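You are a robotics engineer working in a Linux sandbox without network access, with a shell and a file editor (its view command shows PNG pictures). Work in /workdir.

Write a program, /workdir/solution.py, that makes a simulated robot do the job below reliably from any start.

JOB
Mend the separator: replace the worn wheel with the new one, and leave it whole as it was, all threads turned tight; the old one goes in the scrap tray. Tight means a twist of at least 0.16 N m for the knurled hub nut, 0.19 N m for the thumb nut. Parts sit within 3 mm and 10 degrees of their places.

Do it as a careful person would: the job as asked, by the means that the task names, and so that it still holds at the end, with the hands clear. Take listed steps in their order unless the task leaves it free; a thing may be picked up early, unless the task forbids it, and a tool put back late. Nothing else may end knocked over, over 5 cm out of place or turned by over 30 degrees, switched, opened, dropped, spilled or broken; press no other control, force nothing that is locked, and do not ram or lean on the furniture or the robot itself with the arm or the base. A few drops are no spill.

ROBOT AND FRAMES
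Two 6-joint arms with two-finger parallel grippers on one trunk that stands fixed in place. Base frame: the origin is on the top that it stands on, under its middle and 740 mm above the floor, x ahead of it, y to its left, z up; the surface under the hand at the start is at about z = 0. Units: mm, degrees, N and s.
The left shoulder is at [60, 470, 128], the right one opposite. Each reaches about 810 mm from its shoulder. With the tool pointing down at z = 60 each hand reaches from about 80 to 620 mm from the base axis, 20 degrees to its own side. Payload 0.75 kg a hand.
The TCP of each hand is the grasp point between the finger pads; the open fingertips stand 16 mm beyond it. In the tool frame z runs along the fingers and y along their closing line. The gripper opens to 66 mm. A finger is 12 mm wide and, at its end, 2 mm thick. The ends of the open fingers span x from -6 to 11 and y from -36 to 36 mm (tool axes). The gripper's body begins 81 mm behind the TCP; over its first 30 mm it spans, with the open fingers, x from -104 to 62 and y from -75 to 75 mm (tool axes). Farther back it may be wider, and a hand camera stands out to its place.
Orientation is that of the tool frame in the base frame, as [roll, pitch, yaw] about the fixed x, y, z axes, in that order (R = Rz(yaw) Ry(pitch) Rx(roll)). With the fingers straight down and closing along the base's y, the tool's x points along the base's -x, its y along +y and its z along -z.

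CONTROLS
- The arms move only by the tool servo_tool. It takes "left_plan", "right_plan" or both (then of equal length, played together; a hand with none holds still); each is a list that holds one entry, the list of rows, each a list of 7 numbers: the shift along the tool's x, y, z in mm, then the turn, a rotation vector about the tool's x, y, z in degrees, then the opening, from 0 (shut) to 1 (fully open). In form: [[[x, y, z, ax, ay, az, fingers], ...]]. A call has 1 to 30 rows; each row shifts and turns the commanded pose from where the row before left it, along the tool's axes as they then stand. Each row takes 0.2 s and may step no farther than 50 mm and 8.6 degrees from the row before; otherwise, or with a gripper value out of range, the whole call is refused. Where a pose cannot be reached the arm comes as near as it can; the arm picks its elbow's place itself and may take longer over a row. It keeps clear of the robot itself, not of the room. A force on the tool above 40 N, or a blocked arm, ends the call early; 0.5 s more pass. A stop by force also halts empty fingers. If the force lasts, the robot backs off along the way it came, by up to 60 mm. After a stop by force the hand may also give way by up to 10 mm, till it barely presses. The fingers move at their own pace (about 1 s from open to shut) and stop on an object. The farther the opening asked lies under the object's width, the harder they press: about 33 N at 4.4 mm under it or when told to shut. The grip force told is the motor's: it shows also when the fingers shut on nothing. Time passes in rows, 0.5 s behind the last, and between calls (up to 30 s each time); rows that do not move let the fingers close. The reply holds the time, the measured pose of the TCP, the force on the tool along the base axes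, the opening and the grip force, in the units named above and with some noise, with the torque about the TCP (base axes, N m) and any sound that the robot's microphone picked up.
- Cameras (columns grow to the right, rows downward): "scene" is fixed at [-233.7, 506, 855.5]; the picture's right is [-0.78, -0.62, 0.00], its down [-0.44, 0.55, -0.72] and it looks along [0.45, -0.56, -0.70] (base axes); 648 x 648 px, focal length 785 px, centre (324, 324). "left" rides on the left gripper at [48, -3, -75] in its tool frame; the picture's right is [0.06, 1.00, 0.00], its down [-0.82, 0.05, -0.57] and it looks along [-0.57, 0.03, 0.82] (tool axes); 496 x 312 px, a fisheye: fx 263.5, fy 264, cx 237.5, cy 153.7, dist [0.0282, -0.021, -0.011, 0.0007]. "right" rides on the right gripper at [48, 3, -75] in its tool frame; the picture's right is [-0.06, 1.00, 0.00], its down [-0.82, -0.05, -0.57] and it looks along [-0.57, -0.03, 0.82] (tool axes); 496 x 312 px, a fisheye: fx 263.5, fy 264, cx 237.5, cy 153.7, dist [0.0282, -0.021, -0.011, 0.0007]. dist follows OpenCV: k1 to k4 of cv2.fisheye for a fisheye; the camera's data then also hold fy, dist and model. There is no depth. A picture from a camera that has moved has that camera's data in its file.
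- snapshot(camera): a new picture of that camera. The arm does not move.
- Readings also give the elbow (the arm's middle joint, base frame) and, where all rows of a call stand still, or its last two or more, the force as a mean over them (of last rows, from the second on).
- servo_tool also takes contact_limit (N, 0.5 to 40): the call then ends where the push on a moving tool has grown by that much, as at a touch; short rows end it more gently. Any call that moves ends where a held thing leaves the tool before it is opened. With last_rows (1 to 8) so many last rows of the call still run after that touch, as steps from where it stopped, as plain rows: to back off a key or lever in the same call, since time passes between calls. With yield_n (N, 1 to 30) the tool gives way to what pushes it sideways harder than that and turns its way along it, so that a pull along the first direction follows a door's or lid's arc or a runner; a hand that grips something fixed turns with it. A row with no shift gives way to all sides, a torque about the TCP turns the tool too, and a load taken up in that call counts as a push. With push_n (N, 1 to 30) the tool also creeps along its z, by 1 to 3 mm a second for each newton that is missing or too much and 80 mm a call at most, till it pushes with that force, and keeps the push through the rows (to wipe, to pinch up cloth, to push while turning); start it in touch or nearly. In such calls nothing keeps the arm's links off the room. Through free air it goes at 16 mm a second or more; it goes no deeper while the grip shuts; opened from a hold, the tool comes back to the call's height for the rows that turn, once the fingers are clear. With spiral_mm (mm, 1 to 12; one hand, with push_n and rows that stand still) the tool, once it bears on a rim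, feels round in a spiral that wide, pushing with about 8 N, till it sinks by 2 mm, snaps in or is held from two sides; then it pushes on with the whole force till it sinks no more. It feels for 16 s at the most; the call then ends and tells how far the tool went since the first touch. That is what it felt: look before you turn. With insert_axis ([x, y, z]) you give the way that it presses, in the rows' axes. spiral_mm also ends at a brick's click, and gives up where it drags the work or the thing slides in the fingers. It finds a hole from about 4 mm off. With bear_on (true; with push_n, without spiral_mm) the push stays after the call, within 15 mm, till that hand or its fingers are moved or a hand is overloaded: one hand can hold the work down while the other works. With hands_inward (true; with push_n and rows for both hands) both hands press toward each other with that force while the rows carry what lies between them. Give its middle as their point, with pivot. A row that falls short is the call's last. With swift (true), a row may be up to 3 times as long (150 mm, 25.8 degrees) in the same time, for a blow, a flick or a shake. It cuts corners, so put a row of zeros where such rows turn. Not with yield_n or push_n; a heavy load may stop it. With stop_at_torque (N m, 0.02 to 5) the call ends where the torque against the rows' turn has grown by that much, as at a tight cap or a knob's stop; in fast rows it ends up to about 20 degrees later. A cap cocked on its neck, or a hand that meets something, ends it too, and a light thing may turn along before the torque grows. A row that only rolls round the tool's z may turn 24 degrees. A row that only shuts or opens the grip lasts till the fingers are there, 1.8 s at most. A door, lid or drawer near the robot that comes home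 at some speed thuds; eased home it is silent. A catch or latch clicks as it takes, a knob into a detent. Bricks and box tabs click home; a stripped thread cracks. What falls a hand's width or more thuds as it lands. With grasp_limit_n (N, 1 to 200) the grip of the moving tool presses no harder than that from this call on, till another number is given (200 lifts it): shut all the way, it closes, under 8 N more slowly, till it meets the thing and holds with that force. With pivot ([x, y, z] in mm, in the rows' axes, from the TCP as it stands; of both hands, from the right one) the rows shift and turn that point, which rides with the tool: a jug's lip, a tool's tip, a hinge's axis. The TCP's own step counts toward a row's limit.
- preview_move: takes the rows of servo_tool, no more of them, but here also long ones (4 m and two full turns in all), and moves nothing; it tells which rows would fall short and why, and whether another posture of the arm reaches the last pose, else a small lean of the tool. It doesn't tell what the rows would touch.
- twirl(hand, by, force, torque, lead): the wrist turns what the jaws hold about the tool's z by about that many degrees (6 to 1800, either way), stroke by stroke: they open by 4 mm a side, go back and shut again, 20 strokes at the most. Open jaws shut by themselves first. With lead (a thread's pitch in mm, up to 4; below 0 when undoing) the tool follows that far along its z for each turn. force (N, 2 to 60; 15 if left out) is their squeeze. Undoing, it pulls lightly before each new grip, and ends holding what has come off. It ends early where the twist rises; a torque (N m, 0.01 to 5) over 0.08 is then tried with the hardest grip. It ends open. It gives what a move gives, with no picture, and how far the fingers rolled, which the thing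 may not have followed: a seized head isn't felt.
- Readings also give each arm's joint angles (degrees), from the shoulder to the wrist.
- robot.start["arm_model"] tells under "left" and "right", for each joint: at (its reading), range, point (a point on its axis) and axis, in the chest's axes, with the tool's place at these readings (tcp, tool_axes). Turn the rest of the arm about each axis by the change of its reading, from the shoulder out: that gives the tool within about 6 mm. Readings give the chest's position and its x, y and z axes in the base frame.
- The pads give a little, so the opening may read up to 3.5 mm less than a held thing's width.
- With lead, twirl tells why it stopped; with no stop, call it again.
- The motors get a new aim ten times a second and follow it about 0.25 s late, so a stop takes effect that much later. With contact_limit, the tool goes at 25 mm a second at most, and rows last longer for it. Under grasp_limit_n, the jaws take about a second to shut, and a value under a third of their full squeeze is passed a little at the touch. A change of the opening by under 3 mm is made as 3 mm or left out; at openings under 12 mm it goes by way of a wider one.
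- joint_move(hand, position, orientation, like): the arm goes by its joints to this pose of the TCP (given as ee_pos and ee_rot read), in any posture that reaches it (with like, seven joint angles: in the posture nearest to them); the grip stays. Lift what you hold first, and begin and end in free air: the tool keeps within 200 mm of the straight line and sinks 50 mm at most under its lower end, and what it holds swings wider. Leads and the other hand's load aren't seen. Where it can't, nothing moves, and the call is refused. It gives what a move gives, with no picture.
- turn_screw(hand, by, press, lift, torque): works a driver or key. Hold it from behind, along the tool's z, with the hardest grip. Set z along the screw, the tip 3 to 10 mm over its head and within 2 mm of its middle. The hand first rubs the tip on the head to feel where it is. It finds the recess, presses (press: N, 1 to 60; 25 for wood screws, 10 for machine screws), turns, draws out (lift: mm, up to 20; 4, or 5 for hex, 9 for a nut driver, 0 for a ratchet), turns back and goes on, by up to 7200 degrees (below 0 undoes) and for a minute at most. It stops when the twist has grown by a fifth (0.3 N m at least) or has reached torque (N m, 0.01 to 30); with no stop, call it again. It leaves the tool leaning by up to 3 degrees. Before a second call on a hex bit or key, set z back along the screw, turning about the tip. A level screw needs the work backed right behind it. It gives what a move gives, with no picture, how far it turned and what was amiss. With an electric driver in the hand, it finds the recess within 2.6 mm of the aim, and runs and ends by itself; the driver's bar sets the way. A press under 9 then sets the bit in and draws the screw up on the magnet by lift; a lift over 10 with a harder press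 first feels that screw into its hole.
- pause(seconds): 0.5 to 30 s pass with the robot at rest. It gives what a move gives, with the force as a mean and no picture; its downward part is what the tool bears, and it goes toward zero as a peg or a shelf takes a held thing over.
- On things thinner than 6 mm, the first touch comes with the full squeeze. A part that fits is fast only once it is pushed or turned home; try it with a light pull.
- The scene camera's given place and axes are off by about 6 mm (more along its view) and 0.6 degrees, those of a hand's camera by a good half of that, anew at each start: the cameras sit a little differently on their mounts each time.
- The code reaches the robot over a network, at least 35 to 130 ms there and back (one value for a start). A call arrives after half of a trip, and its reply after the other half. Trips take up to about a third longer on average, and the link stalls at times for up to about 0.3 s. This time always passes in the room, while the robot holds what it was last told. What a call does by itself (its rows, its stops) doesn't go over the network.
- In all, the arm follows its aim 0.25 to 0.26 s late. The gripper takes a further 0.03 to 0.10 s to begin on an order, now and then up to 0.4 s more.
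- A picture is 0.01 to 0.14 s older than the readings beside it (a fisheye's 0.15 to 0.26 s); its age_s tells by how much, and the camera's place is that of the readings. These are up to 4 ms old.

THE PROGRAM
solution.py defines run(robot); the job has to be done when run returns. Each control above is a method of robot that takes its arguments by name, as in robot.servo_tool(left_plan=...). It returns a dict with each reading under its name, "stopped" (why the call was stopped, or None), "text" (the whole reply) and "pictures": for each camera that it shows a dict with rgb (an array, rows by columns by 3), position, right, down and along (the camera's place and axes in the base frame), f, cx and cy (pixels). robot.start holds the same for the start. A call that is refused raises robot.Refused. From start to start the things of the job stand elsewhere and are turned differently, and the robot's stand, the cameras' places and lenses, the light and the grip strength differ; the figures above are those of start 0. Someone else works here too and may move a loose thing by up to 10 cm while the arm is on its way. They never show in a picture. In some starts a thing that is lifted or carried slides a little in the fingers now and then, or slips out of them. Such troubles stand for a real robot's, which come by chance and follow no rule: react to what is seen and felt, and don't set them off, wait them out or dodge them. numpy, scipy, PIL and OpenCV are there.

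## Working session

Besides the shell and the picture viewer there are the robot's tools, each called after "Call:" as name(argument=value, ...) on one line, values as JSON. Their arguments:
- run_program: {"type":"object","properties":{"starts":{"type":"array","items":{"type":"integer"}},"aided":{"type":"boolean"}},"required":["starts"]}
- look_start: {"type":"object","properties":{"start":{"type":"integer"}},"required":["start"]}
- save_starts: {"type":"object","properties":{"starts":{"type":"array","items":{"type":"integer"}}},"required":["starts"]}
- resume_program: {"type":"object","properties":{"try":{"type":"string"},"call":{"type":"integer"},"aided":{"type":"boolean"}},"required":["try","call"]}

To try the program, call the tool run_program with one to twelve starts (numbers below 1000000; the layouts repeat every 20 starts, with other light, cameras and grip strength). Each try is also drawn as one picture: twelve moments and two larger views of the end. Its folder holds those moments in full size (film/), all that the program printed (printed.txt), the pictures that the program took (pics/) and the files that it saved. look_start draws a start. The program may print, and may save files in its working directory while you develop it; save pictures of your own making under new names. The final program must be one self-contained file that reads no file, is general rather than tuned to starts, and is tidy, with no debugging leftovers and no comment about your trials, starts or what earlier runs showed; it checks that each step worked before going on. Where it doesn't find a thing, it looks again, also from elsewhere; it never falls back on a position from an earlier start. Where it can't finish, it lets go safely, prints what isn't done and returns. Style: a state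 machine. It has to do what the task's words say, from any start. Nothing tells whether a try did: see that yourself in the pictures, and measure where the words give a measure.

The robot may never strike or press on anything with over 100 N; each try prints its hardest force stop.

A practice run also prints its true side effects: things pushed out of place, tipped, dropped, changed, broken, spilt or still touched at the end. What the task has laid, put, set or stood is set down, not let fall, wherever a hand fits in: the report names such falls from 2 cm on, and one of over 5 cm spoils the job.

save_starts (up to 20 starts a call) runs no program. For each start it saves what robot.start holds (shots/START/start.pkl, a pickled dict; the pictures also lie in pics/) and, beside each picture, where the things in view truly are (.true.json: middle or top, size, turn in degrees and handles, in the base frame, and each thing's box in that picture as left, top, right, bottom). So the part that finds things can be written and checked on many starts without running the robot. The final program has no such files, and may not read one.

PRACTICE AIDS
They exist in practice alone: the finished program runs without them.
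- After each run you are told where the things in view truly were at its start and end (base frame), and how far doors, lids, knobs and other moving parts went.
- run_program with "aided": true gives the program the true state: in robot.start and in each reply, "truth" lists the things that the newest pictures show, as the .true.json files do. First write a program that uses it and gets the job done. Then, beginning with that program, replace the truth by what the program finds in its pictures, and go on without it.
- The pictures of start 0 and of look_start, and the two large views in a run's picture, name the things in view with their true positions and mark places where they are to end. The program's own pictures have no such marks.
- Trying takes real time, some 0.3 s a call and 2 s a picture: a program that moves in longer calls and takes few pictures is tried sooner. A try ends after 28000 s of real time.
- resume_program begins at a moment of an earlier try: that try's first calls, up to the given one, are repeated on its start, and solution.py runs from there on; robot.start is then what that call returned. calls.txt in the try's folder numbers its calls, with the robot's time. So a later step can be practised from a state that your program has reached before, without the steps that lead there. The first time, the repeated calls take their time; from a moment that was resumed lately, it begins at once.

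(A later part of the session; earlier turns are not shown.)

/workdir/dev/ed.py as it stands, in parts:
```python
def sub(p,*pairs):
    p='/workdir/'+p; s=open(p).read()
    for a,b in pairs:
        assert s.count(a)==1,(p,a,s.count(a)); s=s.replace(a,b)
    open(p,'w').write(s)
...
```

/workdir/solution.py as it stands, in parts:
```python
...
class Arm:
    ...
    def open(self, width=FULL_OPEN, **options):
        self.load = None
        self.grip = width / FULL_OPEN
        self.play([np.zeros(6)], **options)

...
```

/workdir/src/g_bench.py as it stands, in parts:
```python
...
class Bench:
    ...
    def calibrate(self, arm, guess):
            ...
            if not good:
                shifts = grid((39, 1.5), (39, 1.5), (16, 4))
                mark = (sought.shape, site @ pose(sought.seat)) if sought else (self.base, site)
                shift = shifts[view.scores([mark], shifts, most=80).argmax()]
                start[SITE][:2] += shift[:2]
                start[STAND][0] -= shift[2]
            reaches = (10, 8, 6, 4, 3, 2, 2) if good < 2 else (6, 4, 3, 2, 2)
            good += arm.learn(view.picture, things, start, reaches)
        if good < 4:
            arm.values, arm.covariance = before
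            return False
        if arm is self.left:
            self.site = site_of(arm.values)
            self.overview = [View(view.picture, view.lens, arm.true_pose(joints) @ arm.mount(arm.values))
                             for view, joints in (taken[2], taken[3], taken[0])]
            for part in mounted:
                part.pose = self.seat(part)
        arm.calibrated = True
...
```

```bash
cd /workdir && cat dev/ed.py dev/build.py dev/trace.py dev/drops.py && cat dev/plan_test.py | head -70
```

```text
def sub(p,*pairs):
    p='/workdir/'+p; s=open(p).read()
    for a,b in pairs:
        assert s.count(a)==1,(p,a,s.count(a)); s=s.replace(a,b)
    open(p,'w').write(s)
def between(p,a,b,new):
    p='/workdir/'+p; s=open(p).read(); assert s.count(a)==1,(a,s.count(a)); i=s.index(a); j=s.index(b,i) if b else len(s)
    open(p,'w').write(s[:i]+new+s[j:])
import sys,glob
files=sorted(glob.glob('/workdir/src/*.py'))
lib=''.join(open(f).read() for f in files)
open('/workdir/dev/lib.py','w').write(lib+open('/workdir/dev/hooks.py').read())
if len(sys.argv)>1 and sys.argv[1]=='lib': sys.exit()
out=lib
if len(sys.argv)>1: out+=open('/workdir/dev/hooks.py').read()+''.join(open(f).read() for f in sys.argv[1:])
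open('/workdir/solution.py','w').write(out.rstrip()+'\n')

# ---- dev tracing
def print(*a,**k): builtins.print(*a,**k); _tr('!!',*a)
def _fmt(a): return np.array2string(np.asarray(a),precision=1,suppress_small=True,separator=',').replace(' ','')
def _P(T): return None if T is None else _fmt(np.r_[T[:3,3],yaw_of(T),lean_of(T)])
def _truth(robot,part):
    key={'hub nut':'knurled hub nut'}.get(part.name,'thumb nut' if 'thumb' in part.name else part.name)
    return ' '.join(f"T{_fmt(t['centre'][:2])}z{t['foot_top_z'][0]:.0f}y{t['yaw']:.0f}t{t['tilt']}" for t in (robot.truth or []) if t['name']==key and 'centre' in t)
def _state(job):
    b=job.bench
    return dict(site=b.site,fixed=[f[1] for f in b.fixed],parts=[(p.where,p.pose,p.tight) for p in (*b.parts,b.tray)],drags=job.drags,arm=job.arm.side,part=job.part and job.part.name,
        arms={a.side:dict({k:getattr(a,k) for k in('values','covariance','calibrated','grip','span','offset','command','joints','opening','force','moment')},load=a.load and a.load.name) for a in(b.left,b.right)})
def _restore(job,s):
    b=job.bench; b.site=s['site']; b.fixed+=[(b.base,b.site)]+[(leaflet_shape(),f) for f in s.get('fixed',[])[2:]]; job.drags=s['drags']; names={p.name:p for p in (*b.parts,b.tray)}
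    for p,v in zip((*b.parts,b.tray),s['parts']): p.where,p.pose,p.tight=v
    for a in(b.left,b.right):
        a.__dict__.update(s['arms'][a.side]); a.load=names.get(a.load)
    job.arm=getattr(b,s['arm']); job.part=names.get(s['part'])
STATES='survey find unscrew lift_off draw_off park scrap fetch put_on press_home start_thread screw_down check_seated inspect recover finish'.split()
def _wrap_state(name):
    f=getattr(Job,name)
    def g(self):
        r=self.robot
        _tr(f'== {name} [{self.part and self.part.name}] call {r.n} t {r.t:.0f} cpu {time.process_time():.0f}',flush=True)
        os.makedirs('states',exist_ok=True); pickle.dump((name,_state(self)),open(f'states/{r.n}_{name}.pkl','wb'))
        if 'BEFORE' in globals():
            other=BEFORE(self,name)
            if other is not None: return other if other else None
        return f(self)
    g.__name__=name; setattr(Job,name,g)
for _n in dir(Job):
    if _n in STATES or _n in globals().get('MORE_STATES',()): _wrap_state(_n)
def _after(cls,name,say):
    f=getattr(cls,name)
    def g(self,*a,**k):
        out=f(self,*a,**k); s=say(self,out,*a,**k)
        if s: _tr('   '+s)
        return out
    setattr(cls,name,g)
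_last={}
_fit_pose=fit_pose
def fit_pose(views,shape,guess,*a,**k):
    out=_fit_pose(views,shape,guess,*a,**k)
    _last.setdefault('all',[]).append(f'sup {out[1]:.2f} d{_fmt(difference(out[0],guess))}'); _last['v']=(views,shape,out[0]); return out
def _pic(tag,robot,shown=None):
    if 'v' in _last:
        vs,shape,P=_last.pop('v'); os.makedirs('seen',exist_ok=True)
        cv2.imwrite(f'seen/{robot.n:03}_{tag}.jpg',np.vstack([overlay(v.picture,v.lens,v.near([(shape,P if shown is None else shown)])) for v in vs])[...,::-1])
    return ' | '.join(_last.pop('all',[])[-4:])
_after(Bench,'sight',lambda b,out,arm,view,part,reach:f"sight [{b.robot.n}] {arm.side} {part.name} -> {_P(out)} {_truth(b.robot,part)} {_pic('sight',b.robot)}")
_after(Bench,'likely',lambda b,out,view,part,*a:f"likely [{b.robot.n}] {part.name} -> {[_P(T) for T in out[:4]]} {_truth(b.robot,part)} {_pic('likely',b.robot,out[0] if out else None) and ''} cpu {time.process_time():.0f}")
_after(Bench,'pinpoint',lambda b,out,part,guess,*a:f"pinpoint [{b.robot.n}] {part.name} {_P(guess)} -> {_P(out)} {_truth(b.robot,part)} {[s[4:8] for s in _last.get('all',[])]} {_pic('pin',b.robot,out) and ''} cpu {time.process_time():.0f}")
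_after(Bench,'note',lambda b,out,part,placed:f"note {part.name} {part.where}" if part.where!=LOOSE else None)
_after(Bench,'free_spot',lambda b,out,arm:f"spot {_P(out[0])} rest {_P(out[1])}")
_after(Bench,'see_seated',lambda b,out,view,part,*a,**k:f"seated {part.name} -> {out} {_truth(b.robot,part)} {_pic('seated',b.robot)}")
_after(Bench,'see_grip',lambda b,out,arm:f"grip [{b.robot.n}] {out} off {_fmt(arm.offset[:3,3])} at {_P(arm.load_pose)} {_truth(b.robot,arm.load)} {_pic('grip',b.robot)}")
_after(Bench,'calibrate',lambda b,out,arm,guess:f"calibrate {arm.side} {out} {_fmt(arm.values)} {_truth(b.robot,b.guard)}")
_after(Bench,'find_leaflet',lambda b,out:f"leaflet {_P(out[1])} {_truth(b.robot,Part('leaflet',None,None))}")
def _rd(a):
    T=a.pose; s=f"[{a.robot.n}] tcp {_fmt(T[:3,3])} w {a.wrist(T):.0f} op {a.opening} F {_fmt(a.force)} Mz {a.moment[2]:.2f}"
    if a.load: s+=f' load {_fmt(a.load_pose[:3,3])}'
    return s+(' STOP' if a.stopped else '')
_after(Arm,'lower',lambda a,out,t,*x,**k:f"lower {_rd(a)} err {_fmt(difference(a.pose,t))}")
_after(Arm,'nudge',lambda a,out,s,*x,**k:f"nudge {_fmt(s)} {_rd(a)}")
_after(Arm,'roll',lambda a,out,s,*x,**k:f"roll {s:.0f} {_rd(a)}" if a.grip==0 else None)
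_after(Arm,'shut',lambda a,out,*x,**k:f"shut {_rd(a)} sq {a.robot.last[a.side+'_finger_force']}")
_after(Arm,'settle',lambda a,out,t,within=.7,*x,**k:f"settle [{a.robot.n}] err {_fmt(difference(a.pose,t))}" if within<1 else None)
_after(Arm,'push',lambda a,out,f,**k:f"push {f} {k} {_rd(a)}")
def run(robot):
    robot=Recorder(robot); resume=globals().get('RESUME')
    if resume:
        folder,n,name=resume; now=robot.start; robot.start=pickle.load(open(f'/workdir/runs/{folder}/start.pkl','rb')); robot.n=n
    pickle.dump(robot.start,open('start.pkl','wb'))
    job=Job(robot)
    if resume:
        _restore(job,pickle.load(open(f'/workdir/runs/{folder}/states/{n}_{name}.pkl','rb'))[1]); job.survey=getattr(job,name)
    job.run(); _tr('drags',_fmt(np.array(job.drags)*100)); print('END t',robot.t,'cpu',round(time.process_time()))
MOST_TROUBLES=globals().get('DEV_TROUBLES',8)

# ---- dev: induced drops
DEV_TROUBLES=16
_start=int(os.getcwd().split('start')[-1]); _rng=np.random.default_rng(_start)
_all=[('put_on',n) for n in('new wheel','spacer collar','hub nut','wheel guard','right thumb nut','left thumb nut')]+[('scrap','worn wheel')]
_plan={_all[k] for k in ((_start*3+np.array([0,2,4]))%7)}
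def BEFORE(job,name):
    key=(name,job.part and job.part.name)
    if key not in _plan or not job.arm.load: return None
    _plan.discard(key); arm=job.arm; u=_rng.random()
    d=_rng.uniform(0,2.5) if u<.35 else _rng.uniform(4,25) if u<.7 else _rng.uniform(35,100)
    a=np.radians(_rng.uniform(100,260)); off=d*np.array([np.cos(a),np.sin(a),0])
    T=job.over_peg(_rng.uniform(8,20)+(0 if d<4 or job.part.peg>100 else 30*(d>15))) if name=='put_on' else shifted(arm.pose,(0,0,30*(d>15)))
    job.bench.travel(arm,shifted(T,off))
    builtins.print(f'DROP {key[1]} at d {d:.0f} z {arm.load_pose[2,3]:.0f}'); _tr('!! DROP',key,off,arm.load_pose[:3,3])
    for g in ((arm.opening+8)/66,0): job.robot.servo_tool(**{arm.side+'_plan':[[[0,0,0,0,0,0,float(g)]]]})
    arm.play([np.zeros(6)])
from off import *
import time
W={0:(160,-38,-178),1:(105,2,92),2:(147,7,-55),3:(163,59,120),4:(315,-177,-176),5:(263,-109,111),6:(219,29,80),7:(199,147,-30),8:(277,-82,-87),9:(204,-112,33),10:(333,-132,-110),11:(379,-141,-127),12:(286,-115,164),13:(377,-129,119),14:(283,-118,-139),15:(243,193,-20),16:(156,-88,31),17:(337,-144,-71),18:(174,68,54),19:(366,-135,4)}
def put(arm,T):
    q=arm.joints
    for sh in np.linspace(0,1,9)[1:]:
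        pass
    arm.joints=arm.solve(T,q)
def walk(b,arm,T):
    for one in [*b.route(arm,T),T]:
        here=arm.pose; d=difference(one,here)
        for sh in (.25,.5,.75,1): arm.joints=arm.solve(shifted(here,sh*d[:3],sh*d[3:]),arm.joints)
        assert ((arm.joints>arm.limits[:,0])&(arm.joints<arm.limits[:,1])).all(),('limit',arm.joints)
def carry_to(b,arm,p,tool,width):
    arm.opening=width+12; arm.grip=0; walk(b,arm,backed_off(tool)); walk(b,arm,tool)
    arm.load=p; arm.offset=inverse(tool)@p.pose; p.where=HELD; arm.opening=arm.span=width-2
    arm.joints=arm.solve(backed_off(tool,32),arm.joints)
    pl,rest=b.free_spot(arm); T=pl@inverse(arm.offset); walk(b,arm,shifted(T,(0,0,22))); arm.load=None; arm.joints=arm.solve(backed_off(T),arm.joints); b.note(p,rest); return rest
for s,(x,y,yaw) in W.items():
    if len(sys.argv)>1 and str(s) not in sys.argv[1:]: continue
    X=230 if s in(5,15,16) else 280 if s in (0,13) else 330
    b=Bench(Fake(pickle.load(open(f'shots/{s}/start.pkl','rb'))))
    b.site=upright((X,60,0)); b.fixed+=[(b.base,b.site),(leaflet_shape(),b.site@pickle.load(open('/tmp/leaf.pkl','rb'))[s])]; b.tray.pose=upright((X+10,320,0)); b.tray.where=LOOSE
    for p in b.parts:
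        if p.where==SEATED: p.pose=b.seat(p)
    t0=time.process_time()
    b.note(b.wheel,upright((x,y,0),yaw+90))
    msg=f'{s} {b.wheel.where}'
    try:
        if b.wheel.where==ASTRAY:
            arm,tool,width=b.rough_grasp(b.wheel); msg+=f' {arm.side[0]} t{tilt_of(tool)[1]:.0f}'
            rest=carry_to(b,arm,b.wheel,tool,width); msg+=f'->{(rest[:2,3]-(X,60)).astype(int)}{b.wheel.where[0]}'
            walk(b,arm,hand_down((arm.shoulder[0] + 240, 0.93 * arm.shoulder[1], 270)))
        arm=b.left
        for p in b.stack[::-1]:
            rest=carry_to(b,arm,p,p.grasp(p.pose,p.turns[0]),p.width); msg+=f' {(rest[:2,3]-(X,60)).round().astype(int)}{p.where[0]}'
        b.worn.where=SCRAPPED; b.worn.pose=upright((X+10,320,4))
        for p in (b.wheel,*b.stack):
            tool=b.fitting_grasp(p,p.pose); arm.opening=p.width+16; walk(b,arm,backed_off(tool)); arm.joints=arm.solve(backed_off(tool,32),arm.joints)
            arm.load=p; arm.offset=inverse(tool)@p.pose; p.where=HELD; arm.opening=p.width; seat=b.seat(p)
            yw=0 if not p.pitch else arm.bearing(seat[:3,3])+WRIST_LIMIT-yaw_of(arm.pose)+yaw_of(arm.load_pose)
            walk(b,arm,upright((*seat[:2,3],p.peg+18),yw)@inverse(arm.offset)); arm.load=None; p.where=SEATED; p.pose=seat
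        msg+=' ok'
    except (Trouble,AssertionError,TypeError) as e: msg+=' TROUBLE '+p.name+' '+str(e)
    print(msg,f'{time.process_time()-t0:.0f}s',flush=True)
```

```bash
cd /workdir && dev/py - <<'EOF'
from ed import *
sub('src/g_bench.py',("        if good < 4:\n","        if good < (4 if arm is self.left else 3):\n"))
EOF
python3 dev/build.py dev/trace.py && python3 -c "import ast;ast.parse(open('solution.py').read())"; cat dev/hooks.py; (timeout 500 dev/py dev/plan_test.py 2>&1 | tail -22)
```

```text
# ---- dev hooks
import pickle, os, time, sys
import builtins
_out=[]
def _tr(*a,**k):
    if not _out: _out.append(open('trace.txt','w'))
    builtins.print(*a,file=_out[0],flush=True)
np.set_printoptions(precision=2,suppress=True,linewidth=200)
class Recorder:
    def __init__(s,robot):
        s.robot=robot; s.start=robot.start; s.Refused=robot.Refused; s.n=0; s.f=open('log.pkl','wb'); pickle.dump(('start',{},robot.start),s.f); s.truth=robot.start.get('truth'); s.t=0; s.last=robot.start
    def __getattr__(s,name):
        def call(**kw):
            r=getattr(s.robot,name)(**kw); s.n+=1; pickle.dump((name,kw,r),s.f); s.f.flush()
            if r.get('truth'): s.truth=r['truth']
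            if 't' in r: s.t=r['t']; s.last=r
            extra=[l for l in r['text'].split('\n') if not l.startswith(('left_','right_','chest','t:','taken','stops so far','left joints allow','right joints allow','hardest press'))]
            if extra and not (r['stopped'] and 'asked' in r['stopped']): _tr('   [%d %s]'%(s.n,name),(r['stopped'] or ' | '.join(extra))[:300])
            return r
        return call
def overlay(picture,lens,things,scale=2):
    img=cv2.resize((255*np.clip(picture.rgb/230,0,1)**.8).astype(np.uint8),None,fx=scale,fy=scale,interpolation=cv2.INTER_CUBIC)
    for i in range(len(things)):
        for p in seen_edges(picture,lens,things[i:]+things[:i])[1]:
            cv2.circle(img,tuple(np.round(((p+.5)*scale-.5)*16).astype(int)),14,[(0,255,0),(255,0,255),(255,255,0),(0,255,255)][i%4],-1,cv2.LINE_AA,4)
    return img
def save_img(name,img): cv2.imwrite(name,img[...,::-1])
def read_log(path):
    out=[]
    with open(path,'rb') as f:
        while True:
            try: out.append(pickle.load(f))
            except EOFError: return out
0 loose [-120   40]l [-100  100]l [-200   80]l [-120  -20]l [-60 140]l ok 15s
1 loose [-120   40]l [-120  -20]l [-140  120]l [-180   40]l [-120  -80]l ok 12s
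2 loose [-120   40]l [-120  100]l [-200   80]l [-60 140]l [-120  160]l ok 14s
3 loose [-120   60]l [-100  120]l [-220   80]l [-120  -60]l [-40 140]l ok 16s
4 astray r t0->[-120   20]l [-120  100]l [-180   60]l [-180  -60]l [-60 140]l [-120  160]l ok 18s
5 astray r t0->[-120 -100]l [-120   60]l [-100  120]l [-160  180]l [-120    0]l [-40 140]l ok 19s
6 astray l t0->[-120   40]l [-100  120]l [-120  -40]l [-220   40]l [-160  140]l [-40 140]l ok 17s
7 loose [-120    0]l [-80 140]l [-220   40]l [-120  -60]l [  0 140]l ok 16s
8 astray r t0->[-120   20]l [-120  100]l [-180   60]l [-180  -60]l [-60 140]l [-120  160]l ok 19s
9 astray r t0->[-120   20]l [-120  100]l [-180   60]l [-180  -60]l [-60 140]l [-120  160]l ok 18s
10 astray r t0->[-120   20]l [-120  100]l [-180   60]l [-180  -60]l [-60 140]l [-120  160]l ok 16s
11 astray r t0->[-120   20]l [-120  100]l [-180   60]l [-180  -60]l [-60 140]l [-120  160]l ok 20s
12 astray r t0->[-120   20]l [-120  100]l [-180   60]l [-180  -60]l [-60 140]l [-120  160]l ok 16s
13 astray r t0->[-120   20]l [-100  100]l [-160   80]l [-160  180]l [-120  -60]l [-40 140]l ok 16s
14 astray r t0->[-120   20]l [-120  100]l [-180   60]l [-180  -60]l [-60 140]l [-120  160]l ok 18s
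15 astray l t9->[-119   59]l [-80 140]l [-160  120]l [ -80 -140]l [-140  180]l [  0 140]l ok 16s
16 astray l t0->[-120   60]l [-80 140]l [-160  120]l [ -80 -140]l [-140  180]l [  0 140]l ok 15s
17 astray r t0->[-120   20]l [-120  100]l [-180   60]l [-180  -60]l [-60 140]l [-120  160]l ok 13s
18 loose [-120   80]l [-80 140]l [-200  120]l [-120  -60]l [  0 140]l ok 12s
19 astray r t0->[-120   20]l [-120  100]l [-180   60]l [-180  -60]l [-60 140]l [-120  160]l ok 20s
```

Call:
run_program(starts=[84,85,86,87,88,89,90,91,92,93,94,95], aided=true)

```text
start 84: the program ran to its end; ended at 1207 s after 598 calls; force stops 0; side effects: none; picture: runs/019_start84/film.png
truly, at the start (base frame, mm): new wheel middle [315.0, -177.0, 11.0], turned -176.0 degrees; spacer collar middle [330.0, 60.0, 78.0], turned -90.0 degrees; wheel guard middle [330.0, 60.0, 125.0], turned -90.0 degrees; thumb nut middle [330.0, 112.0, 125.0], turned -90.0 degrees; thumb nut middle [330.0, 8.0, 125.0], turned -90.0 degrees; worn wheel middle [330.0, 60.0, 61.0], turned -90.0 degrees; scrap tray top [340.0, 320.0, 3.0], turned -90.0 degrees; scrap tray middle [340.0, 320.0, 15.0], turned -90.0 degrees; leaflet middle [558.0, 137.0, 133.0], turned -101.0 degrees
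truly, at the end (base frame, mm): new wheel middle [330.0, 60.0, 61.0], turned -90.0 degrees; spacer collar middle [330.0, 60.0, 78.0], turned -83.0 degrees; wheel guard middle [330.0, 59.0, 124.0], turned -90.0 degrees; thumb nut middle [330.0, 112.0, 125.0], turned 138.0 degrees; thumb nut middle [330.0, 8.0, 125.0], turned 135.0 degrees; worn wheel middle [337.0, 315.0, 15.0], turned -29.0 degrees; scrap tray top [340.0, 320.0, 3.0], turned -90.0 degrees; scrap tray middle [340.0, 320.0, 15.0], turned -90.0 degrees; grip housing middle [390.0, 730.0, 53.0], turned -90.0 degrees; clamp ring middle [285.0, 710.0, 7.0], turned -90.0 degrees; leaflet middle [558.0, 137.0, 133.0], turned -101.0 degrees
the spacer collar sits badly in the fingers
The separator is mended.
END t 1206.8 cpu 80

start 85: the program ran to its end; ended at 1200 s after 578 calls; force stops 0; side effects: none; picture: runs/019_start85/film.png
truly, at the start (base frame, mm): new wheel middle [263.0, -109.0, 11.0], turned 111.0 degrees; spacer collar middle [230.0, 60.0, 78.0], turned -90.0 degrees; wheel guard middle [230.0, 60.0, 125.0], turned -90.0 degrees; thumb nut middle [230.0, 112.0, 125.0], turned -90.0 degrees; thumb nut middle [230.0, 8.0, 125.0], turned -90.0 degrees; worn wheel middle [230.0, 60.0, 61.0], turned -90.0 degrees; scrap tray top [240.0, 320.0, 3.0], turned -90.0 degrees; scrap tray middle [240.0, 320.0, 15.0], turned -90.0 degrees; leaflet middle [482.0, 100.0, 133.0], turned -81.0 degrees; grip housing middle [290.0, 730.0, 53.0], turned -90.0 degrees
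truly, at the end (base frame, mm): new wheel middle [230.0, 60.0, 61.0], turned -89.0 degrees; spacer collar middle [230.0, 60.0, 78.0], turned -85.0 degrees; wheel guard middle [230.0, 59.0, 124.0], turned -90.0 degrees; thumb nut middle [230.0, 112.0, 125.0], turned 110.0 degrees; thumb nut middle [230.0, 8.0, 125.0], turned 116.0 degrees; worn wheel middle [236.0, 318.0, 15.0], turned -29.0 degrees; scrap tray top [240.0, 320.0, 3.0], turned -90.0 degrees; scrap tray middle [240.0, 320.0, 15.0], turned -90.0 degrees; grip housing middle [290.0, 730.0, 53.0], turned -90.0 degrees; clamp ring middle [185.0, 710.0, 7.0], turned -90.0 degrees; leaflet middle [482.0, 100.0, 133.0], turned -81.0 degrees
The separator is mended.
END t 1199.9 cpu 76

start 86: the program ran to its end; ended at 1168 s after 564 calls; force stops 0; side effects: none; picture: runs/019_start86/film.png
truly, at the start (base frame, mm): new wheel middle [219.0, 29.0, 11.0], turned 80.0 degrees; spacer collar middle [330.0, 60.0, 78.0], turned -90.0 degrees; wheel guard middle [330.0, 60.0, 125.0], turned -90.0 degrees; thumb nut middle [330.0, 112.0, 125.0], turned -90.0 degrees; thumb nut middle [330.0, 8.0, 125.0], turned -90.0 degrees; worn wheel middle [330.0, 60.0, 61.0], turned -90.0 degrees; scrap tray top [340.0, 320.0, 3.0], turned -90.0 degrees; scrap tray middle [340.0, 320.0, 15.0], turned -90.0 degrees; leaflet middle [575.0, 26.0, 133.0], turned -77.0 degrees
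truly, at the end (base frame, mm): new wheel middle [330.0, 60.0, 61.0], turned -88.0 degrees; spacer collar middle [330.0, 60.0, 78.0], turned -88.0 degrees; wheel guard middle [329.0, 60.0, 124.0], turned -90.0 degrees; thumb nut middle [330.0, 112.0, 125.0], turned -173.0 degrees; thumb nut middle [330.0, 8.0, 125.0], turned 125.0 degrees; worn wheel middle [337.0, 318.0, 15.0], turned -24.0 degrees; scrap tray top [340.0, 320.0, 3.0], turned -90.0 degrees; scrap tray middle [340.0, 320.0, 15.0], turned -90.0 degrees; grip housing middle [390.0, 730.0, 53.0], turned -90.0 degrees; clamp ring middle [285.0, 710.0, 7.0], turned -90.0 degrees
fetch: the fingers missed the right thumb nut
The separator is mended.
END t 1167.9 cpu 84

start 87: the program ran to its end; ended at 1105 s after 516 calls; force stops 0; side effects: none; picture: runs/019_start87/film.png
truly, at the start (base frame, mm): new wheel middle [199.0, 147.0, 11.0], turned -30.0 degrees; spacer collar middle [330.0, 60.0, 78.0], turned -90.0 degrees; wheel guard middle [330.0, 60.0, 125.0], turned -90.0 degrees; thumb nut middle [330.0, 112.0, 125.0], turned -90.0 degrees; thumb nut middle [330.0, 8.0, 125.0], turned -90.0 degrees; worn wheel middle [330.0, 60.0, 61.0], turned -90.0 degrees; scrap tray top [340.0, 320.0, 3.0], turned -90.0 degrees; scrap tray middle [340.0, 320.0, 15.0], turned -90.0 degrees; leaflet middle [503.0, 10.0, 133.0], turned -94.0 degrees
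truly, at the end (base frame, mm): new wheel middle [330.0, 60.0, 61.0], turned -89.0 degrees; spacer collar middle [330.0, 60.0, 78.0], turned -87.0 degrees; wheel guard middle [330.0, 61.0, 124.0], turned -90.0 degrees; thumb nut middle [330.0, 112.0, 125.0], turned 135.0 degrees; thumb nut middle [330.0, 8.0, 125.0], turned -90.0 degrees; worn wheel middle [340.0, 319.0, 15.0], turned -28.0 degrees; scrap tray top [340.0, 320.0, 3.0], turned -90.0 degrees; scrap tray middle [340.0, 320.0, 15.0], turned -90.0 degrees; grip housing middle [390.0, 730.0, 53.0], turned -90.0 degrees; clamp ring middle [285.0, 710.0, 7.0], turned -90.0 degrees
The separator is mended.
END t 1105.0 cpu 84

start 88: the program ran to its end; ended at 1142 s after 553 calls; force stops 0; side effects: none; picture: runs/019_start88/film.png
truly, at the start (base frame, mm): new wheel middle [277.0, -82.0, 11.0], turned -87.0 degrees; spacer collar middle [330.0, 60.0, 78.0], turned -90.0 degrees; wheel guard middle [330.0, 60.0, 125.0], turned -90.0 degrees; knurled hub nut middle [330.0, 60.0, 91.0], turned -90.0 degrees; thumb nut middle [330.0, 112.0, 125.0], turned -90.0 degrees; thumb nut middle [330.0, 8.0, 125.0], turned -90.0 degrees; worn wheel middle [330.0, 60.0, 61.0], turned -90.0 degrees; scrap tray top [340.0, 320.0, 3.0], turned -90.0 degrees; scrap tray middle [340.0, 320.0, 15.0], turned -90.0 degrees; leaflet middle [571.0, 66.0, 133.0], turned -103.0 degrees
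truly, at the end (base frame, mm): new wheel middle [330.0, 60.0, 61.0], turned -92.0 degrees; spacer collar middle [330.0, 60.0, 78.0], turned -86.0 degrees; wheel guard middle [330.0, 60.0, 124.0], turned -90.0 degrees; knurled hub nut middle [330.0, 60.0, 91.0], turned -171.0 degrees; thumb nut middle [330.0, 112.0, 125.0], turned 144.0 degrees; thumb nut middle [330.0, 8.0, 125.0], turned 135.0 degrees; worn wheel middle [335.0, 320.0, 15.0], turned -25.0 degrees; scrap tray top [340.0, 320.0, 3.0], turned -90.0 degrees; scrap tray middle [340.0, 320.0, 15.0], turned -90.0 degrees; grip housing middle [390.0, 730.0, 53.0], turned -90.0 degrees; clamp ring middle [285.0, 710.0, 7.0], turned -90.0 degrees
The separator is mended.
END t 1141.5 cpu 66

start 89: the program ran to its end; ended at 1164 s after 588 calls; force stops 0; side effects: none; picture: runs/019_start89/film.png
truly, at the start (base frame, mm): new wheel middle [204.0, -112.0, 11.0], turned 33.0 degrees; wheel guard middle [330.0, 60.0, 125.0], turned -90.0 degrees; thumb nut middle [330.0, 112.0, 125.0], turned -90.0 degrees; thumb nut middle [330.0, 8.0, 125.0], turned -90.0 degrees; worn wheel middle [330.0, 60.0, 61.0], turned -90.0 degrees; scrap tray top [340.0, 320.0, 3.0], turned -90.0 degrees; scrap tray middle [340.0, 320.0, 15.0], turned -90.0 degrees; leaflet middle [582.0, 166.0, 133.0], turned -96.0 degrees
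truly, at the end (base frame, mm): new wheel middle [330.0, 60.0, 61.0], turned -92.0 degrees; spacer collar middle [330.0, 60.0, 78.0], turned -85.0 degrees; wheel guard middle [330.0, 61.0, 124.0], turned -91.0 degrees; thumb nut middle [330.0, 112.0, 125.0], turned 141.0 degrees; thumb nut middle [330.0, 8.0, 125.0], turned 136.0 degrees; worn wheel middle [338.0, 321.0, 15.0], turned -23.0 degrees; scrap tray top [340.0, 320.0, 3.0], turned -90.0 degrees; scrap tray middle [340.0, 320.0, 15.0], turned -90.0 degrees; grip housing middle [390.0, 730.0, 53.0], turned -90.0 degrees; clamp ring middle [285.0, 710.0, 7.0], turned -90.0 degrees; leaflet middle [582.0, 166.0, 133.0], turned -96.0 degrees
fetch: the new wheel has slipped out of the fingers
The separator is mended.
END t 1163.6 cpu 78

start 90: the program ran to its end; ended at 1165 s after 565 calls; force stops 0; side effects: none; picture: runs/019_start90/film.png
truly, at the start (base frame, mm): new wheel middle [333.0, -132.0, 11.0], turned -110.0 degrees; wheel guard middle [330.0, 60.0, 125.0], turned -90.0 degrees; thumb nut middle [330.0, 112.0, 125.0], turned -90.0 degrees; thumb nut middle [330.0, 8.0, 125.0], turned -90.0 degrees; worn wheel middle [330.0, 60.0, 61.0], turned -90.0 degrees; scrap tray top [340.0, 320.0, 3.0], turned -90.0 degrees; scrap tray middle [340.0, 320.0, 15.0], turned -90.0 degrees; leaflet middle [571.0, -36.0, 133.0], turned -101.0 degrees
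truly, at the end (base frame, mm): new wheel middle [330.0, 60.0, 61.0], turned -89.0 degrees; spacer collar middle [330.0, 60.0, 78.0], turned -86.0 degrees; wheel guard middle [330.0, 61.0, 124.0], turned -90.0 degrees; thumb nut middle [330.0, 112.0, 125.0], turned 150.0 degrees; thumb nut middle [330.0, 8.0, 125.0], turned 170.0 degrees; worn wheel middle [341.0, 318.0, 15.0], turned -24.0 degrees; scrap tray top [340.0, 320.0, 3.0], turned -90.0 degrees; scrap tray middle [340.0, 320.0, 15.0], turned -90.0 degrees; grip housing middle [390.0, 730.0, 53.0], turned -90.0 degrees; clamp ring middle [285.0, 710.0, 7.0], turned -90.0 degrees
The separator is mended.
END t 1165.0 cpu 65

start 91: the program ran to its end; ended at 1207 s after 570 calls; force stops 0; side effects: none; picture: runs/019_start91/film.png
truly, at the start (base frame, mm): new wheel middle [379.0, -141.0, 11.0], turned -127.0 degrees; wheel guard middle [330.0, 60.0, 125.0], turned -90.0 degrees; thumb nut middle [330.0, 112.0, 125.0], turned -90.0 degrees; thumb nut middle [330.0, 8.0, 125.0], turned -90.0 degrees; worn wheel middle [330.0, 60.0, 61.0], turned -90.0 degrees; scrap tray top [340.0, 320.0, 3.0], turned -90.0 degrees; scrap tray middle [340.0, 320.0, 15.0], turned -90.0 degrees; leaflet middle [581.0, 58.0, 133.0], turned -88.0 degrees
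truly, at the end (base frame, mm): new wheel middle [330.0, 60.0, 61.0], turned -90.0 degrees; spacer collar middle [330.0, 60.0, 78.0], turned -89.0 degrees; wheel guard middle [330.0, 61.0, 124.0], turned -90.0 degrees; thumb nut middle [330.0, 112.0, 125.0], turned -165.0 degrees; thumb nut middle [330.0, 8.0, 125.0], turned 136.0 degrees; worn wheel middle [335.0, 324.0, 15.0], turned -31.0 degrees; scrap tray top [340.0, 320.0, 3.0], turned -90.0 degrees; scrap tray middle [340.0, 320.0, 15.0], turned -90.0 degrees; grip housing middle [390.0, 730.0, 53.0], turned -90.0 degrees; clamp ring middle [285.0, 710.0, 7.0], turned -90.0 degrees
park: the new wheel has slipped out of the fingers
The separator is mended.
END t 1207.2 cpu 126

start 92: the program ran to its end; ended at 1118 s after 557 calls; force stops 0; side effects: none; picture: runs/019_start92/film.png
truly, at the start (base frame, mm): new wheel middle [286.0, -115.0, 11.0], turned 164.0 degrees; spacer collar middle [330.0, 60.0, 78.0], turned -90.0 degrees; wheel guard middle [330.0, 60.0, 125.0], turned -90.0 degrees; knurled hub nut middle [330.0, 60.0, 91.0], turned -90.0 degrees; thumb nut middle [330.0, 112.0, 125.0], turned -90.0 degrees; thumb nut middle [330.0, 8.0, 125.0], turned -90.0 degrees; worn wheel middle [330.0, 60.0, 61.0], turned -90.0 degrees; scrap tray top [340.0, 320.0, 3.0], turned -90.0 degrees; scrap tray middle [340.0, 320.0, 15.0], turned -90.0 degrees; leaflet middle [596.0, 127.0, 133.0], turned -95.0 degrees
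truly, at the end (base frame, mm): new wheel middle [330.0, 60.0, 61.0], turned -90.0 degrees; spacer collar middle [330.0, 60.0, 78.0], turned -87.0 degrees; wheel guard middle [330.0, 61.0, 124.0], turned -90.0 degrees; knurled hub nut middle [330.0, 60.0, 91.0], turned -179.0 degrees; thumb nut middle [330.0, 112.0, 125.0], turned 152.0 degrees; thumb nut middle [330.0, 8.0, 125.0], turned 136.0 degrees; worn wheel middle [338.0, 318.0, 15.0], turned -24.0 degrees; scrap tray top [340.0, 320.0, 3.0], turned -90.0 degrees; scrap tray middle [340.0, 320.0, 15.0], turned -90.0 degrees; clamp ring middle [285.0, 710.0, 7.0], turned -90.0 degrees; grip housing middle [390.0, 730.0, 53.0], turned -90.0 degrees
The separator is mended.
END t 1118.4 cpu 67

start 93: the program ran to its end; ended at 1165 s after 549 calls; force stops 0; side effects: none; picture: runs/019_start93/film.png
truly, at the start (base frame, mm): new wheel middle [377.0, -129.0, 11.0], turned 119.0 degrees; wheel guard middle [280.0, 60.0, 125.0], turned -90.0 degrees; thumb nut middle [280.0, 112.0, 125.0], turned -90.0 degrees; thumb nut middle [280.0, 8.0, 125.0], turned -90.0 degrees; worn wheel middle [280.0, 60.0, 61.0], turned -90.0 degrees; scrap tray top [290.0, 320.0, 3.0], turned -90.0 degrees; scrap tray middle [290.0, 320.0, 15.0], turned -90.0 degrees; leaflet middle [543.0, -74.0, 133.0], turned -91.0 degrees
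truly, at the end (base frame, mm): new wheel middle [280.0, 60.0, 61.0], turned -92.0 degrees; wheel guard middle [279.0, 60.0, 124.0], turned -90.0 degrees; thumb nut middle [280.0, 112.0, 125.0], turned 140.0 degrees; thumb nut middle [280.0, 8.0, 125.0], turned 137.0 degrees; worn wheel middle [290.0, 318.0, 15.0], turned -24.0 degrees; scrap tray top [290.0, 320.0, 3.0], turned -90.0 degrees; scrap tray middle [290.0, 320.0, 15.0], turned -90.0 degrees; grip housing middle [340.0, 730.0, 53.0], turned -90.0 degrees; clamp ring middle [235.0, 710.0, 7.0], turned -90.0 degrees
The separator is mended.
END t 1165.0 cpu 68

start 94: the program ran to its end; ended at 1244 s after 577 calls; force stops 0; side effects: none; picture: runs/019_start94/film.png
truly, at the start (base frame, mm): new wheel middle [283.0, -118.0, 11.0], turned -139.0 degrees; spacer collar middle [330.0, 60.0, 78.0], turned -90.0 degrees; wheel guard middle [330.0, 60.0, 125.0], turned -90.0 degrees; knurled hub nut middle [330.0, 60.0, 91.0], turned -90.0 degrees; thumb nut middle [330.0, 112.0, 125.0], turned -90.0 degrees; thumb nut middle [330.0, 8.0, 125.0], turned -90.0 degrees; worn wheel middle [330.0, 60.0, 61.0], turned -90.0 degrees; scrap tray top [340.0, 320.0, 3.0], turned -90.0 degrees; scrap tray middle [340.0, 320.0, 15.0], turned -90.0 degrees; leaflet middle [571.0, 15.0, 133.0], turned -77.0 degrees
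truly, at the end (base frame, mm): new wheel middle [330.0, 60.0, 61.0], turned -89.0 degrees; spacer collar middle [330.0, 60.0, 78.0], turned -89.0 degrees; wheel guard middle [330.0, 60.0, 124.0], turned -91.0 degrees; knurled hub nut middle [330.0, 60.0, 91.0], turned -169.0 degrees; thumb nut middle [330.0, 112.0, 125.0], turned -59.0 degrees; thumb nut middle [330.0, 8.0, 125.0], turned 135.0 degrees; worn wheel middle [337.0, 319.0, 15.0], turned -28.0 degrees; scrap tray top [340.0, 320.0, 3.0], turned -90.0 degrees; scrap tray middle [340.0, 320.0, 15.0], turned -90.0 degrees; grip housing middle [390.0, 730.0, 53.0], turned -90.0 degrees; clamp ring middle [285.0, 710.0, 7.0], turned -90.0 degrees
The separator is mended.
END t 1244.2 cpu 91

start 95: the program ran to its end; ended at 1410 s after 641 calls; force stops 0; side effects: none; picture: runs/019_start95/film.png
truly, at the start (base frame, mm): new wheel middle [243.0, 193.0, 11.0], turned -20.0 degrees; wheel guard middle [230.0, 60.0, 125.0], turned -90.0 degrees; thumb nut middle [230.0, 112.0, 125.0], turned -90.0 degrees; thumb nut middle [230.0, 8.0, 125.0], turned -90.0 degrees; worn wheel middle [230.0, 60.0, 61.0], turned -90.0 degrees; scrap tray top [240.0, 320.0, 3.0], turned -90.0 degrees; scrap tray middle [240.0, 320.0, 15.0], turned -90.0 degrees; grip housing middle [290.0, 730.0, 53.0], turned -90.0 degrees
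truly, at the end (base frame, mm): new wheel middle [230.0, 60.0, 61.0], turned -89.0 degrees; wheel guard middle [230.0, 60.0, 124.0], turned -91.0 degrees; thumb nut middle [230.0, 112.0, 125.0], turned 6.0 degrees; thumb nut middle [230.0, 8.0, 125.0], turned 100.0 degrees; worn wheel middle [239.0, 318.0, 15.0], turned -30.0 degrees; scrap tray top [240.0, 320.0, 3.0], turned -90.0 degrees; scrap tray middle [240.0, 320.0, 15.0], turned -90.0 degrees; grip housing middle [290.0, 730.0, 53.0], turned -90.0 degrees; clamp ring middle [185.0, 710.0, 7.0], turned -90.0 degrees; leaflet middle [507.0, 68.0, 133.0], turned -88.0 degrees
put_on: the hub nut has slipped out of the fingers
put_on: the hub nut has slipped out of the fingers
The separator is mended.
END t 1409.8 cpu 197
```

```bash
cd /workdir && rm -rf src_v4 && cp -r src src_v4 && for s in 84 85 86 87 88 89 90 91 92 93 94 95; do echo "--- $s: $(grep -c '^== ' runs/019_start$s/trace.txt) states"; grep -E '^!!|^   \[' runs/019_start$s/trace.txt | cut -c1-200 | head -8; done; grep -h 'push' runs/019_start9[0-2]/trace.txt | cut -c1-170
```

```text
--- 84: 57 states
!! the spacer collar sits badly in the fingers
   [347 servo_tool] the left tool went since the first touch: [-0.1, 0.3, -0.9]
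   [441 servo_tool] stopped in row 2 (left hand): it sank and bears again, or is held from two sides; the commanded pose is now the measured one
   [521 servo_tool] the left tool went since the first touch: [0.0, 0.0, -0.3]
!! The separator is mended.
!! END t 1206.8 cpu 80
--- 85: 54 states
   [315 servo_tool] the left tool went since the first touch: [0.1, 1.1, 0.0]
   [337 servo_tool] the left tool went since the first touch: [0.0, 0.0, -0.5]
   [434 servo_tool] stopped in row 2 (left hand): it sank and bears again, or is held from two sides; the commanded pose is now the measured one
   [507 servo_tool] the left tool went since the first touch: [0.0, 0.3, -0.5]
!! The separator is mended.
!! END t 1199.9 cpu 76
--- 86: 57 states
   [302 servo_tool] the left tool went since the first touch: [0.0, 0.0, -0.3]
!! fetch: the fingers missed the right thumb nut
   [422 servo_tool] the left tool went since the first touch: [0.1, -0.2, -1.0]
   [501 servo_tool] the left tool went since the first touch: [0.0, 0.0, -0.3]
!! The separator is mended.
!! END t 1167.9 cpu 84
--- 87: 52 states
   [283 servo_tool] the left tool went since the first touch: [-0.1, 0.1, -0.8]
   [375 servo_tool] the left tool went since the first touch: [-0.1, 0.2, -0.7]
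   [455 servo_tool] the left tool went since the first touch: [0.0, -0.1, -0.5]
!! The separator is mended.
!! END t 1105.0 cpu 84
--- 88: 52 states
   [322 servo_tool] the left tool went since the first touch: [0.1, 0.3, -0.9]
   [409 servo_tool] the left tool went since the first touch: [0.0, 0.2, -0.7]
   [490 servo_tool] stopped in row 2 (left hand): it sank and bears again, or is held from two sides; the commanded pose is now the measured one
!! The separator is mended.
!! END t 1141.5 cpu 66
--- 89: 55 states
   [271 servo_tool] stopped in row 4 (left hand): the held thing left the tool; the commanded pose is now the measured one
!! fetch: the new wheel has slipped out of the fingers
   [342 servo_tool] the left tool went since the first touch: [0.1, -0.1, -0.7]
   [438 servo_tool] stopped in row 2 (left hand): it sank and bears again, or is held from two sides; the commanded pose is now the measured one
   [515 servo_tool] the left tool went since the first touch: [-0.1, 0.0, -0.3]
!! The separator is mended.
!! END t 1163.6 cpu 78
--- 90: 52 states
   [327 servo_tool] the left tool went since the first touch: [0.0, 0.1, -0.7]
   [417 servo_tool] the left tool went since the first touch: [-0.3, 0.2, -0.7]
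   [492 servo_tool] stopped in row 2 (left hand): it sank and bears again, or is held from two sides; the commanded pose is now the measured one
!! The separator is mended.
!! END t 1165.0 cpu 65
--- 91: 58 states
   [64 servo_tool] stopped in row 28 (right hand): the held thing left the tool; the commanded pose is now the measured one
!! park: the new wheel has slipped out of the fingers
   [349 servo_tool] the left tool went since the first touch: [-0.1, 0.2, -0.8]
   [440 servo_tool] the left tool went since the first touch: [0.1, 0.3, -0.7]
   [507 servo_tool] stopped in row 2 (left hand): it sank and bears again, or is held from two sides; the commanded pose is now the measured one
!! The separator is mended.
!! END t 1207.2 cpu 126
--- 92: 52 states
   [314 servo_tool] the left tool went since the first touch: [0.0, -0.1, -0.7]
   [403 servo_tool] the left tool went since the first touch: [0.0, 0.3, -0.6]
   [487 servo_tool] the left tool went since the first touch: [0.0, -0.2, -0.5]
!! The separator is mended.
!! END t 1118.4 cpu 67
--- 93: 52 states
   [330 servo_tool] the left tool went since the first touch: [0.0, 0.0, -0.3]
   [412 servo_tool] the left tool went since the first touch: [0.1, 0.3, -0.8]
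   [488 servo_tool] the left tool went since the first touch: [0.0, 0.1, -0.2]
!! The separator is mended.
!! END t 1165.0 cpu 68
--- 94: 54 states
   [318 servo_tool] the left tool went since the first touch: [0.0, -0.1, -1.2]
   [410 servo_tool] stopped in row 2 (left hand): it sank and bears again, or is held from two sides; the commanded pose is now the measured one
   [507 servo_tool] the left tool went since the first touch: [-0.1, -0.1, -0.3]
!! The separator is mended.
!! END t 1244.2 cpu 91
--- 95: 67 states
   [284 servo_tool] stopped in row 7 (left hand): the held thing left the tool; the commanded pose is now the measured one
!! put_on: the hub nut has slipped out of the fingers
   [388 servo_tool] stopped in row 1 (left hand): the held thing left the tool; the commanded pose is now the measured one
!! put_on: the hub nut has slipped out of the fingers
   [416 servo_tool] the left tool went since the first touch: [0.0, 0.0, -0.3]
   [505 servo_tool] stopped in row 2 (left hand): it sank and bears again, or is held from two sides; the commanded pose is now the measured one
   [583 servo_tool] the left tool went since the first touch: [0.3, 0.6, -2.9]
!! The separator is mended.
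   push 6 {} [277] tcp [332.1,55.7,88.8] w -4 op 27.4 F [-0.6,-0.2,-4.7] Mz -0.02 load [330.9,58.4,59.4] STOP
   push 8 {} [281] tcp [332.3,56.2,87.2] w 2 op 27.4 F [1.,-1.3,-1.6] Mz 0.02 load [330.9,58.6,57.8] STOP
   push 8 {} [285] tcp [332.1,56.1,78.6] w -10 op 27.4 F [-0.8,-0.4,-1.8] Mz 0.00 load [331.3,58.6,49.2] STOP
   push 6 {} [308] tcp [331.6,56.4,94.2] w -3 op 22.5 F [0.6,0.5,-0.7] Mz 0.00 load [330.4,58.1,72.3] STOP
   push 8 {'spiral_mm': 3} [328] tcp [331.,57.9,112.5] w 163 op 28.9 F [-0.6,0.3,-4.5] Mz -0.03 load [330.8,58.3,90.4] STOP
   push 6 {} [400] tcp [333.1,58.9,143.7] w 57 op 16.2 F [-0.4,0.5,0.] Mz -0.01 load [331.,58.6,112.6] STOP
   push 8 {'spiral_mm': 3} [418] tcp [331.,5.9,147.4] w 165 op 24.8 F [0.1,-2.2,2.5] Mz -0.01 load [330.9,6.1,122.5] STOP
   push 8 {'spiral_mm': 3} [492] tcp [330.9,110.3,145.8] w 165 op 24.4 F [-0.3,0.9,2.6] Mz -0.06 load [330.8,110.4,122.] STOP
   push 6 {} [309] tcp [338.9,68.1,78.3] w 116 op 28.5 F [0.8,-0.9,0.] Mz 0.02 load [336.7,65.,49.1] STOP
   push 6 {} [329] tcp [337.9,62.8,92.7] w -4 op 22.8 F [0.7,-1.1,-1.4] Mz 0.04 load [336.4,65.9,72.7] STOP
   push 8 {'spiral_mm': 3} [350] tcp [336.3,65.7,114.1] w 162 op 28.9 F [-0.2,0.1,0.2] Mz -0.03 load [336.5,65.3,90.8] STOP
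   push 6 {} [416] tcp [338.4,65.9,144.1] w 55 op 16.3 F [0.3,0.9,-1.1] Mz 0.01 load [336.4,65.6,112.5] STOP
   push 8 {'spiral_mm': 3} [441] tcp [336.8,14.2,146.] w 162 op 24.9 F [-1.2,1.5,-2.6] Mz -0.04 load [337.1,12.6,123.4] STOP
   push 8 {'spiral_mm': 3} [507] tcp [336.7,116.7,144.6] w 164 op 24.1 F [-0.2,-0.5,4.2] Mz 0.03 load [336.6,116.5,122.9] STOP
   push 6 {} [268] tcp [343.6,65.9,88.9] w -5 op 27.3 F [1.6,0.,1.5] Mz 0.02 load [342.3,67.7,58.5] STOP
   push 8 {} [272] tcp [343.9,66.5,88.] w 1 op 27.3 F [-1.3,-0.2,-1.8] Mz 0.00 load [342.6,68.1,57.5] STOP
   push 8 {} [276] tcp [343.5,66.1,79.7] w -10 op 27.3 F [-0.9,-1.4,1.2] Mz 0.02 load [342.7,67.9,49.2] STOP
   push 6 {} [294] tcp [344.4,65.1,93.8] w -4 op 22.7 F [0.5,-1.3,-0.9] Mz -0.01 load [342.6,68.,73.1] STOP
   push 8 {'spiral_mm': 3} [315] tcp [342.7,68.,112.8] w 162 op 28.1 F [0.2,-0.2,0.4] Mz -0.09 load [342.9,67.1,91.] STOP
   push 6 {} [384] tcp [344.1,67.8,144.] w 56 op 16.2 F [1.,-1.,0.7] Mz 0.03 load [342.2,68.2,113.] STOP
   push 8 {'spiral_mm': 3} [404] tcp [343.3,16.7,148.3] w 164 op 24.8 F [2.,-1.8,-0.5] Mz 0.00 load [344.1,14.8,123.6] STOP
   push 8 {'spiral_mm': 3} [488] tcp [341.8,118.6,147.7] w 161 op 24.3 F [0.,0.1,2.4] Mz 0.00 load [342.,118.6,122.7] STOP
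```

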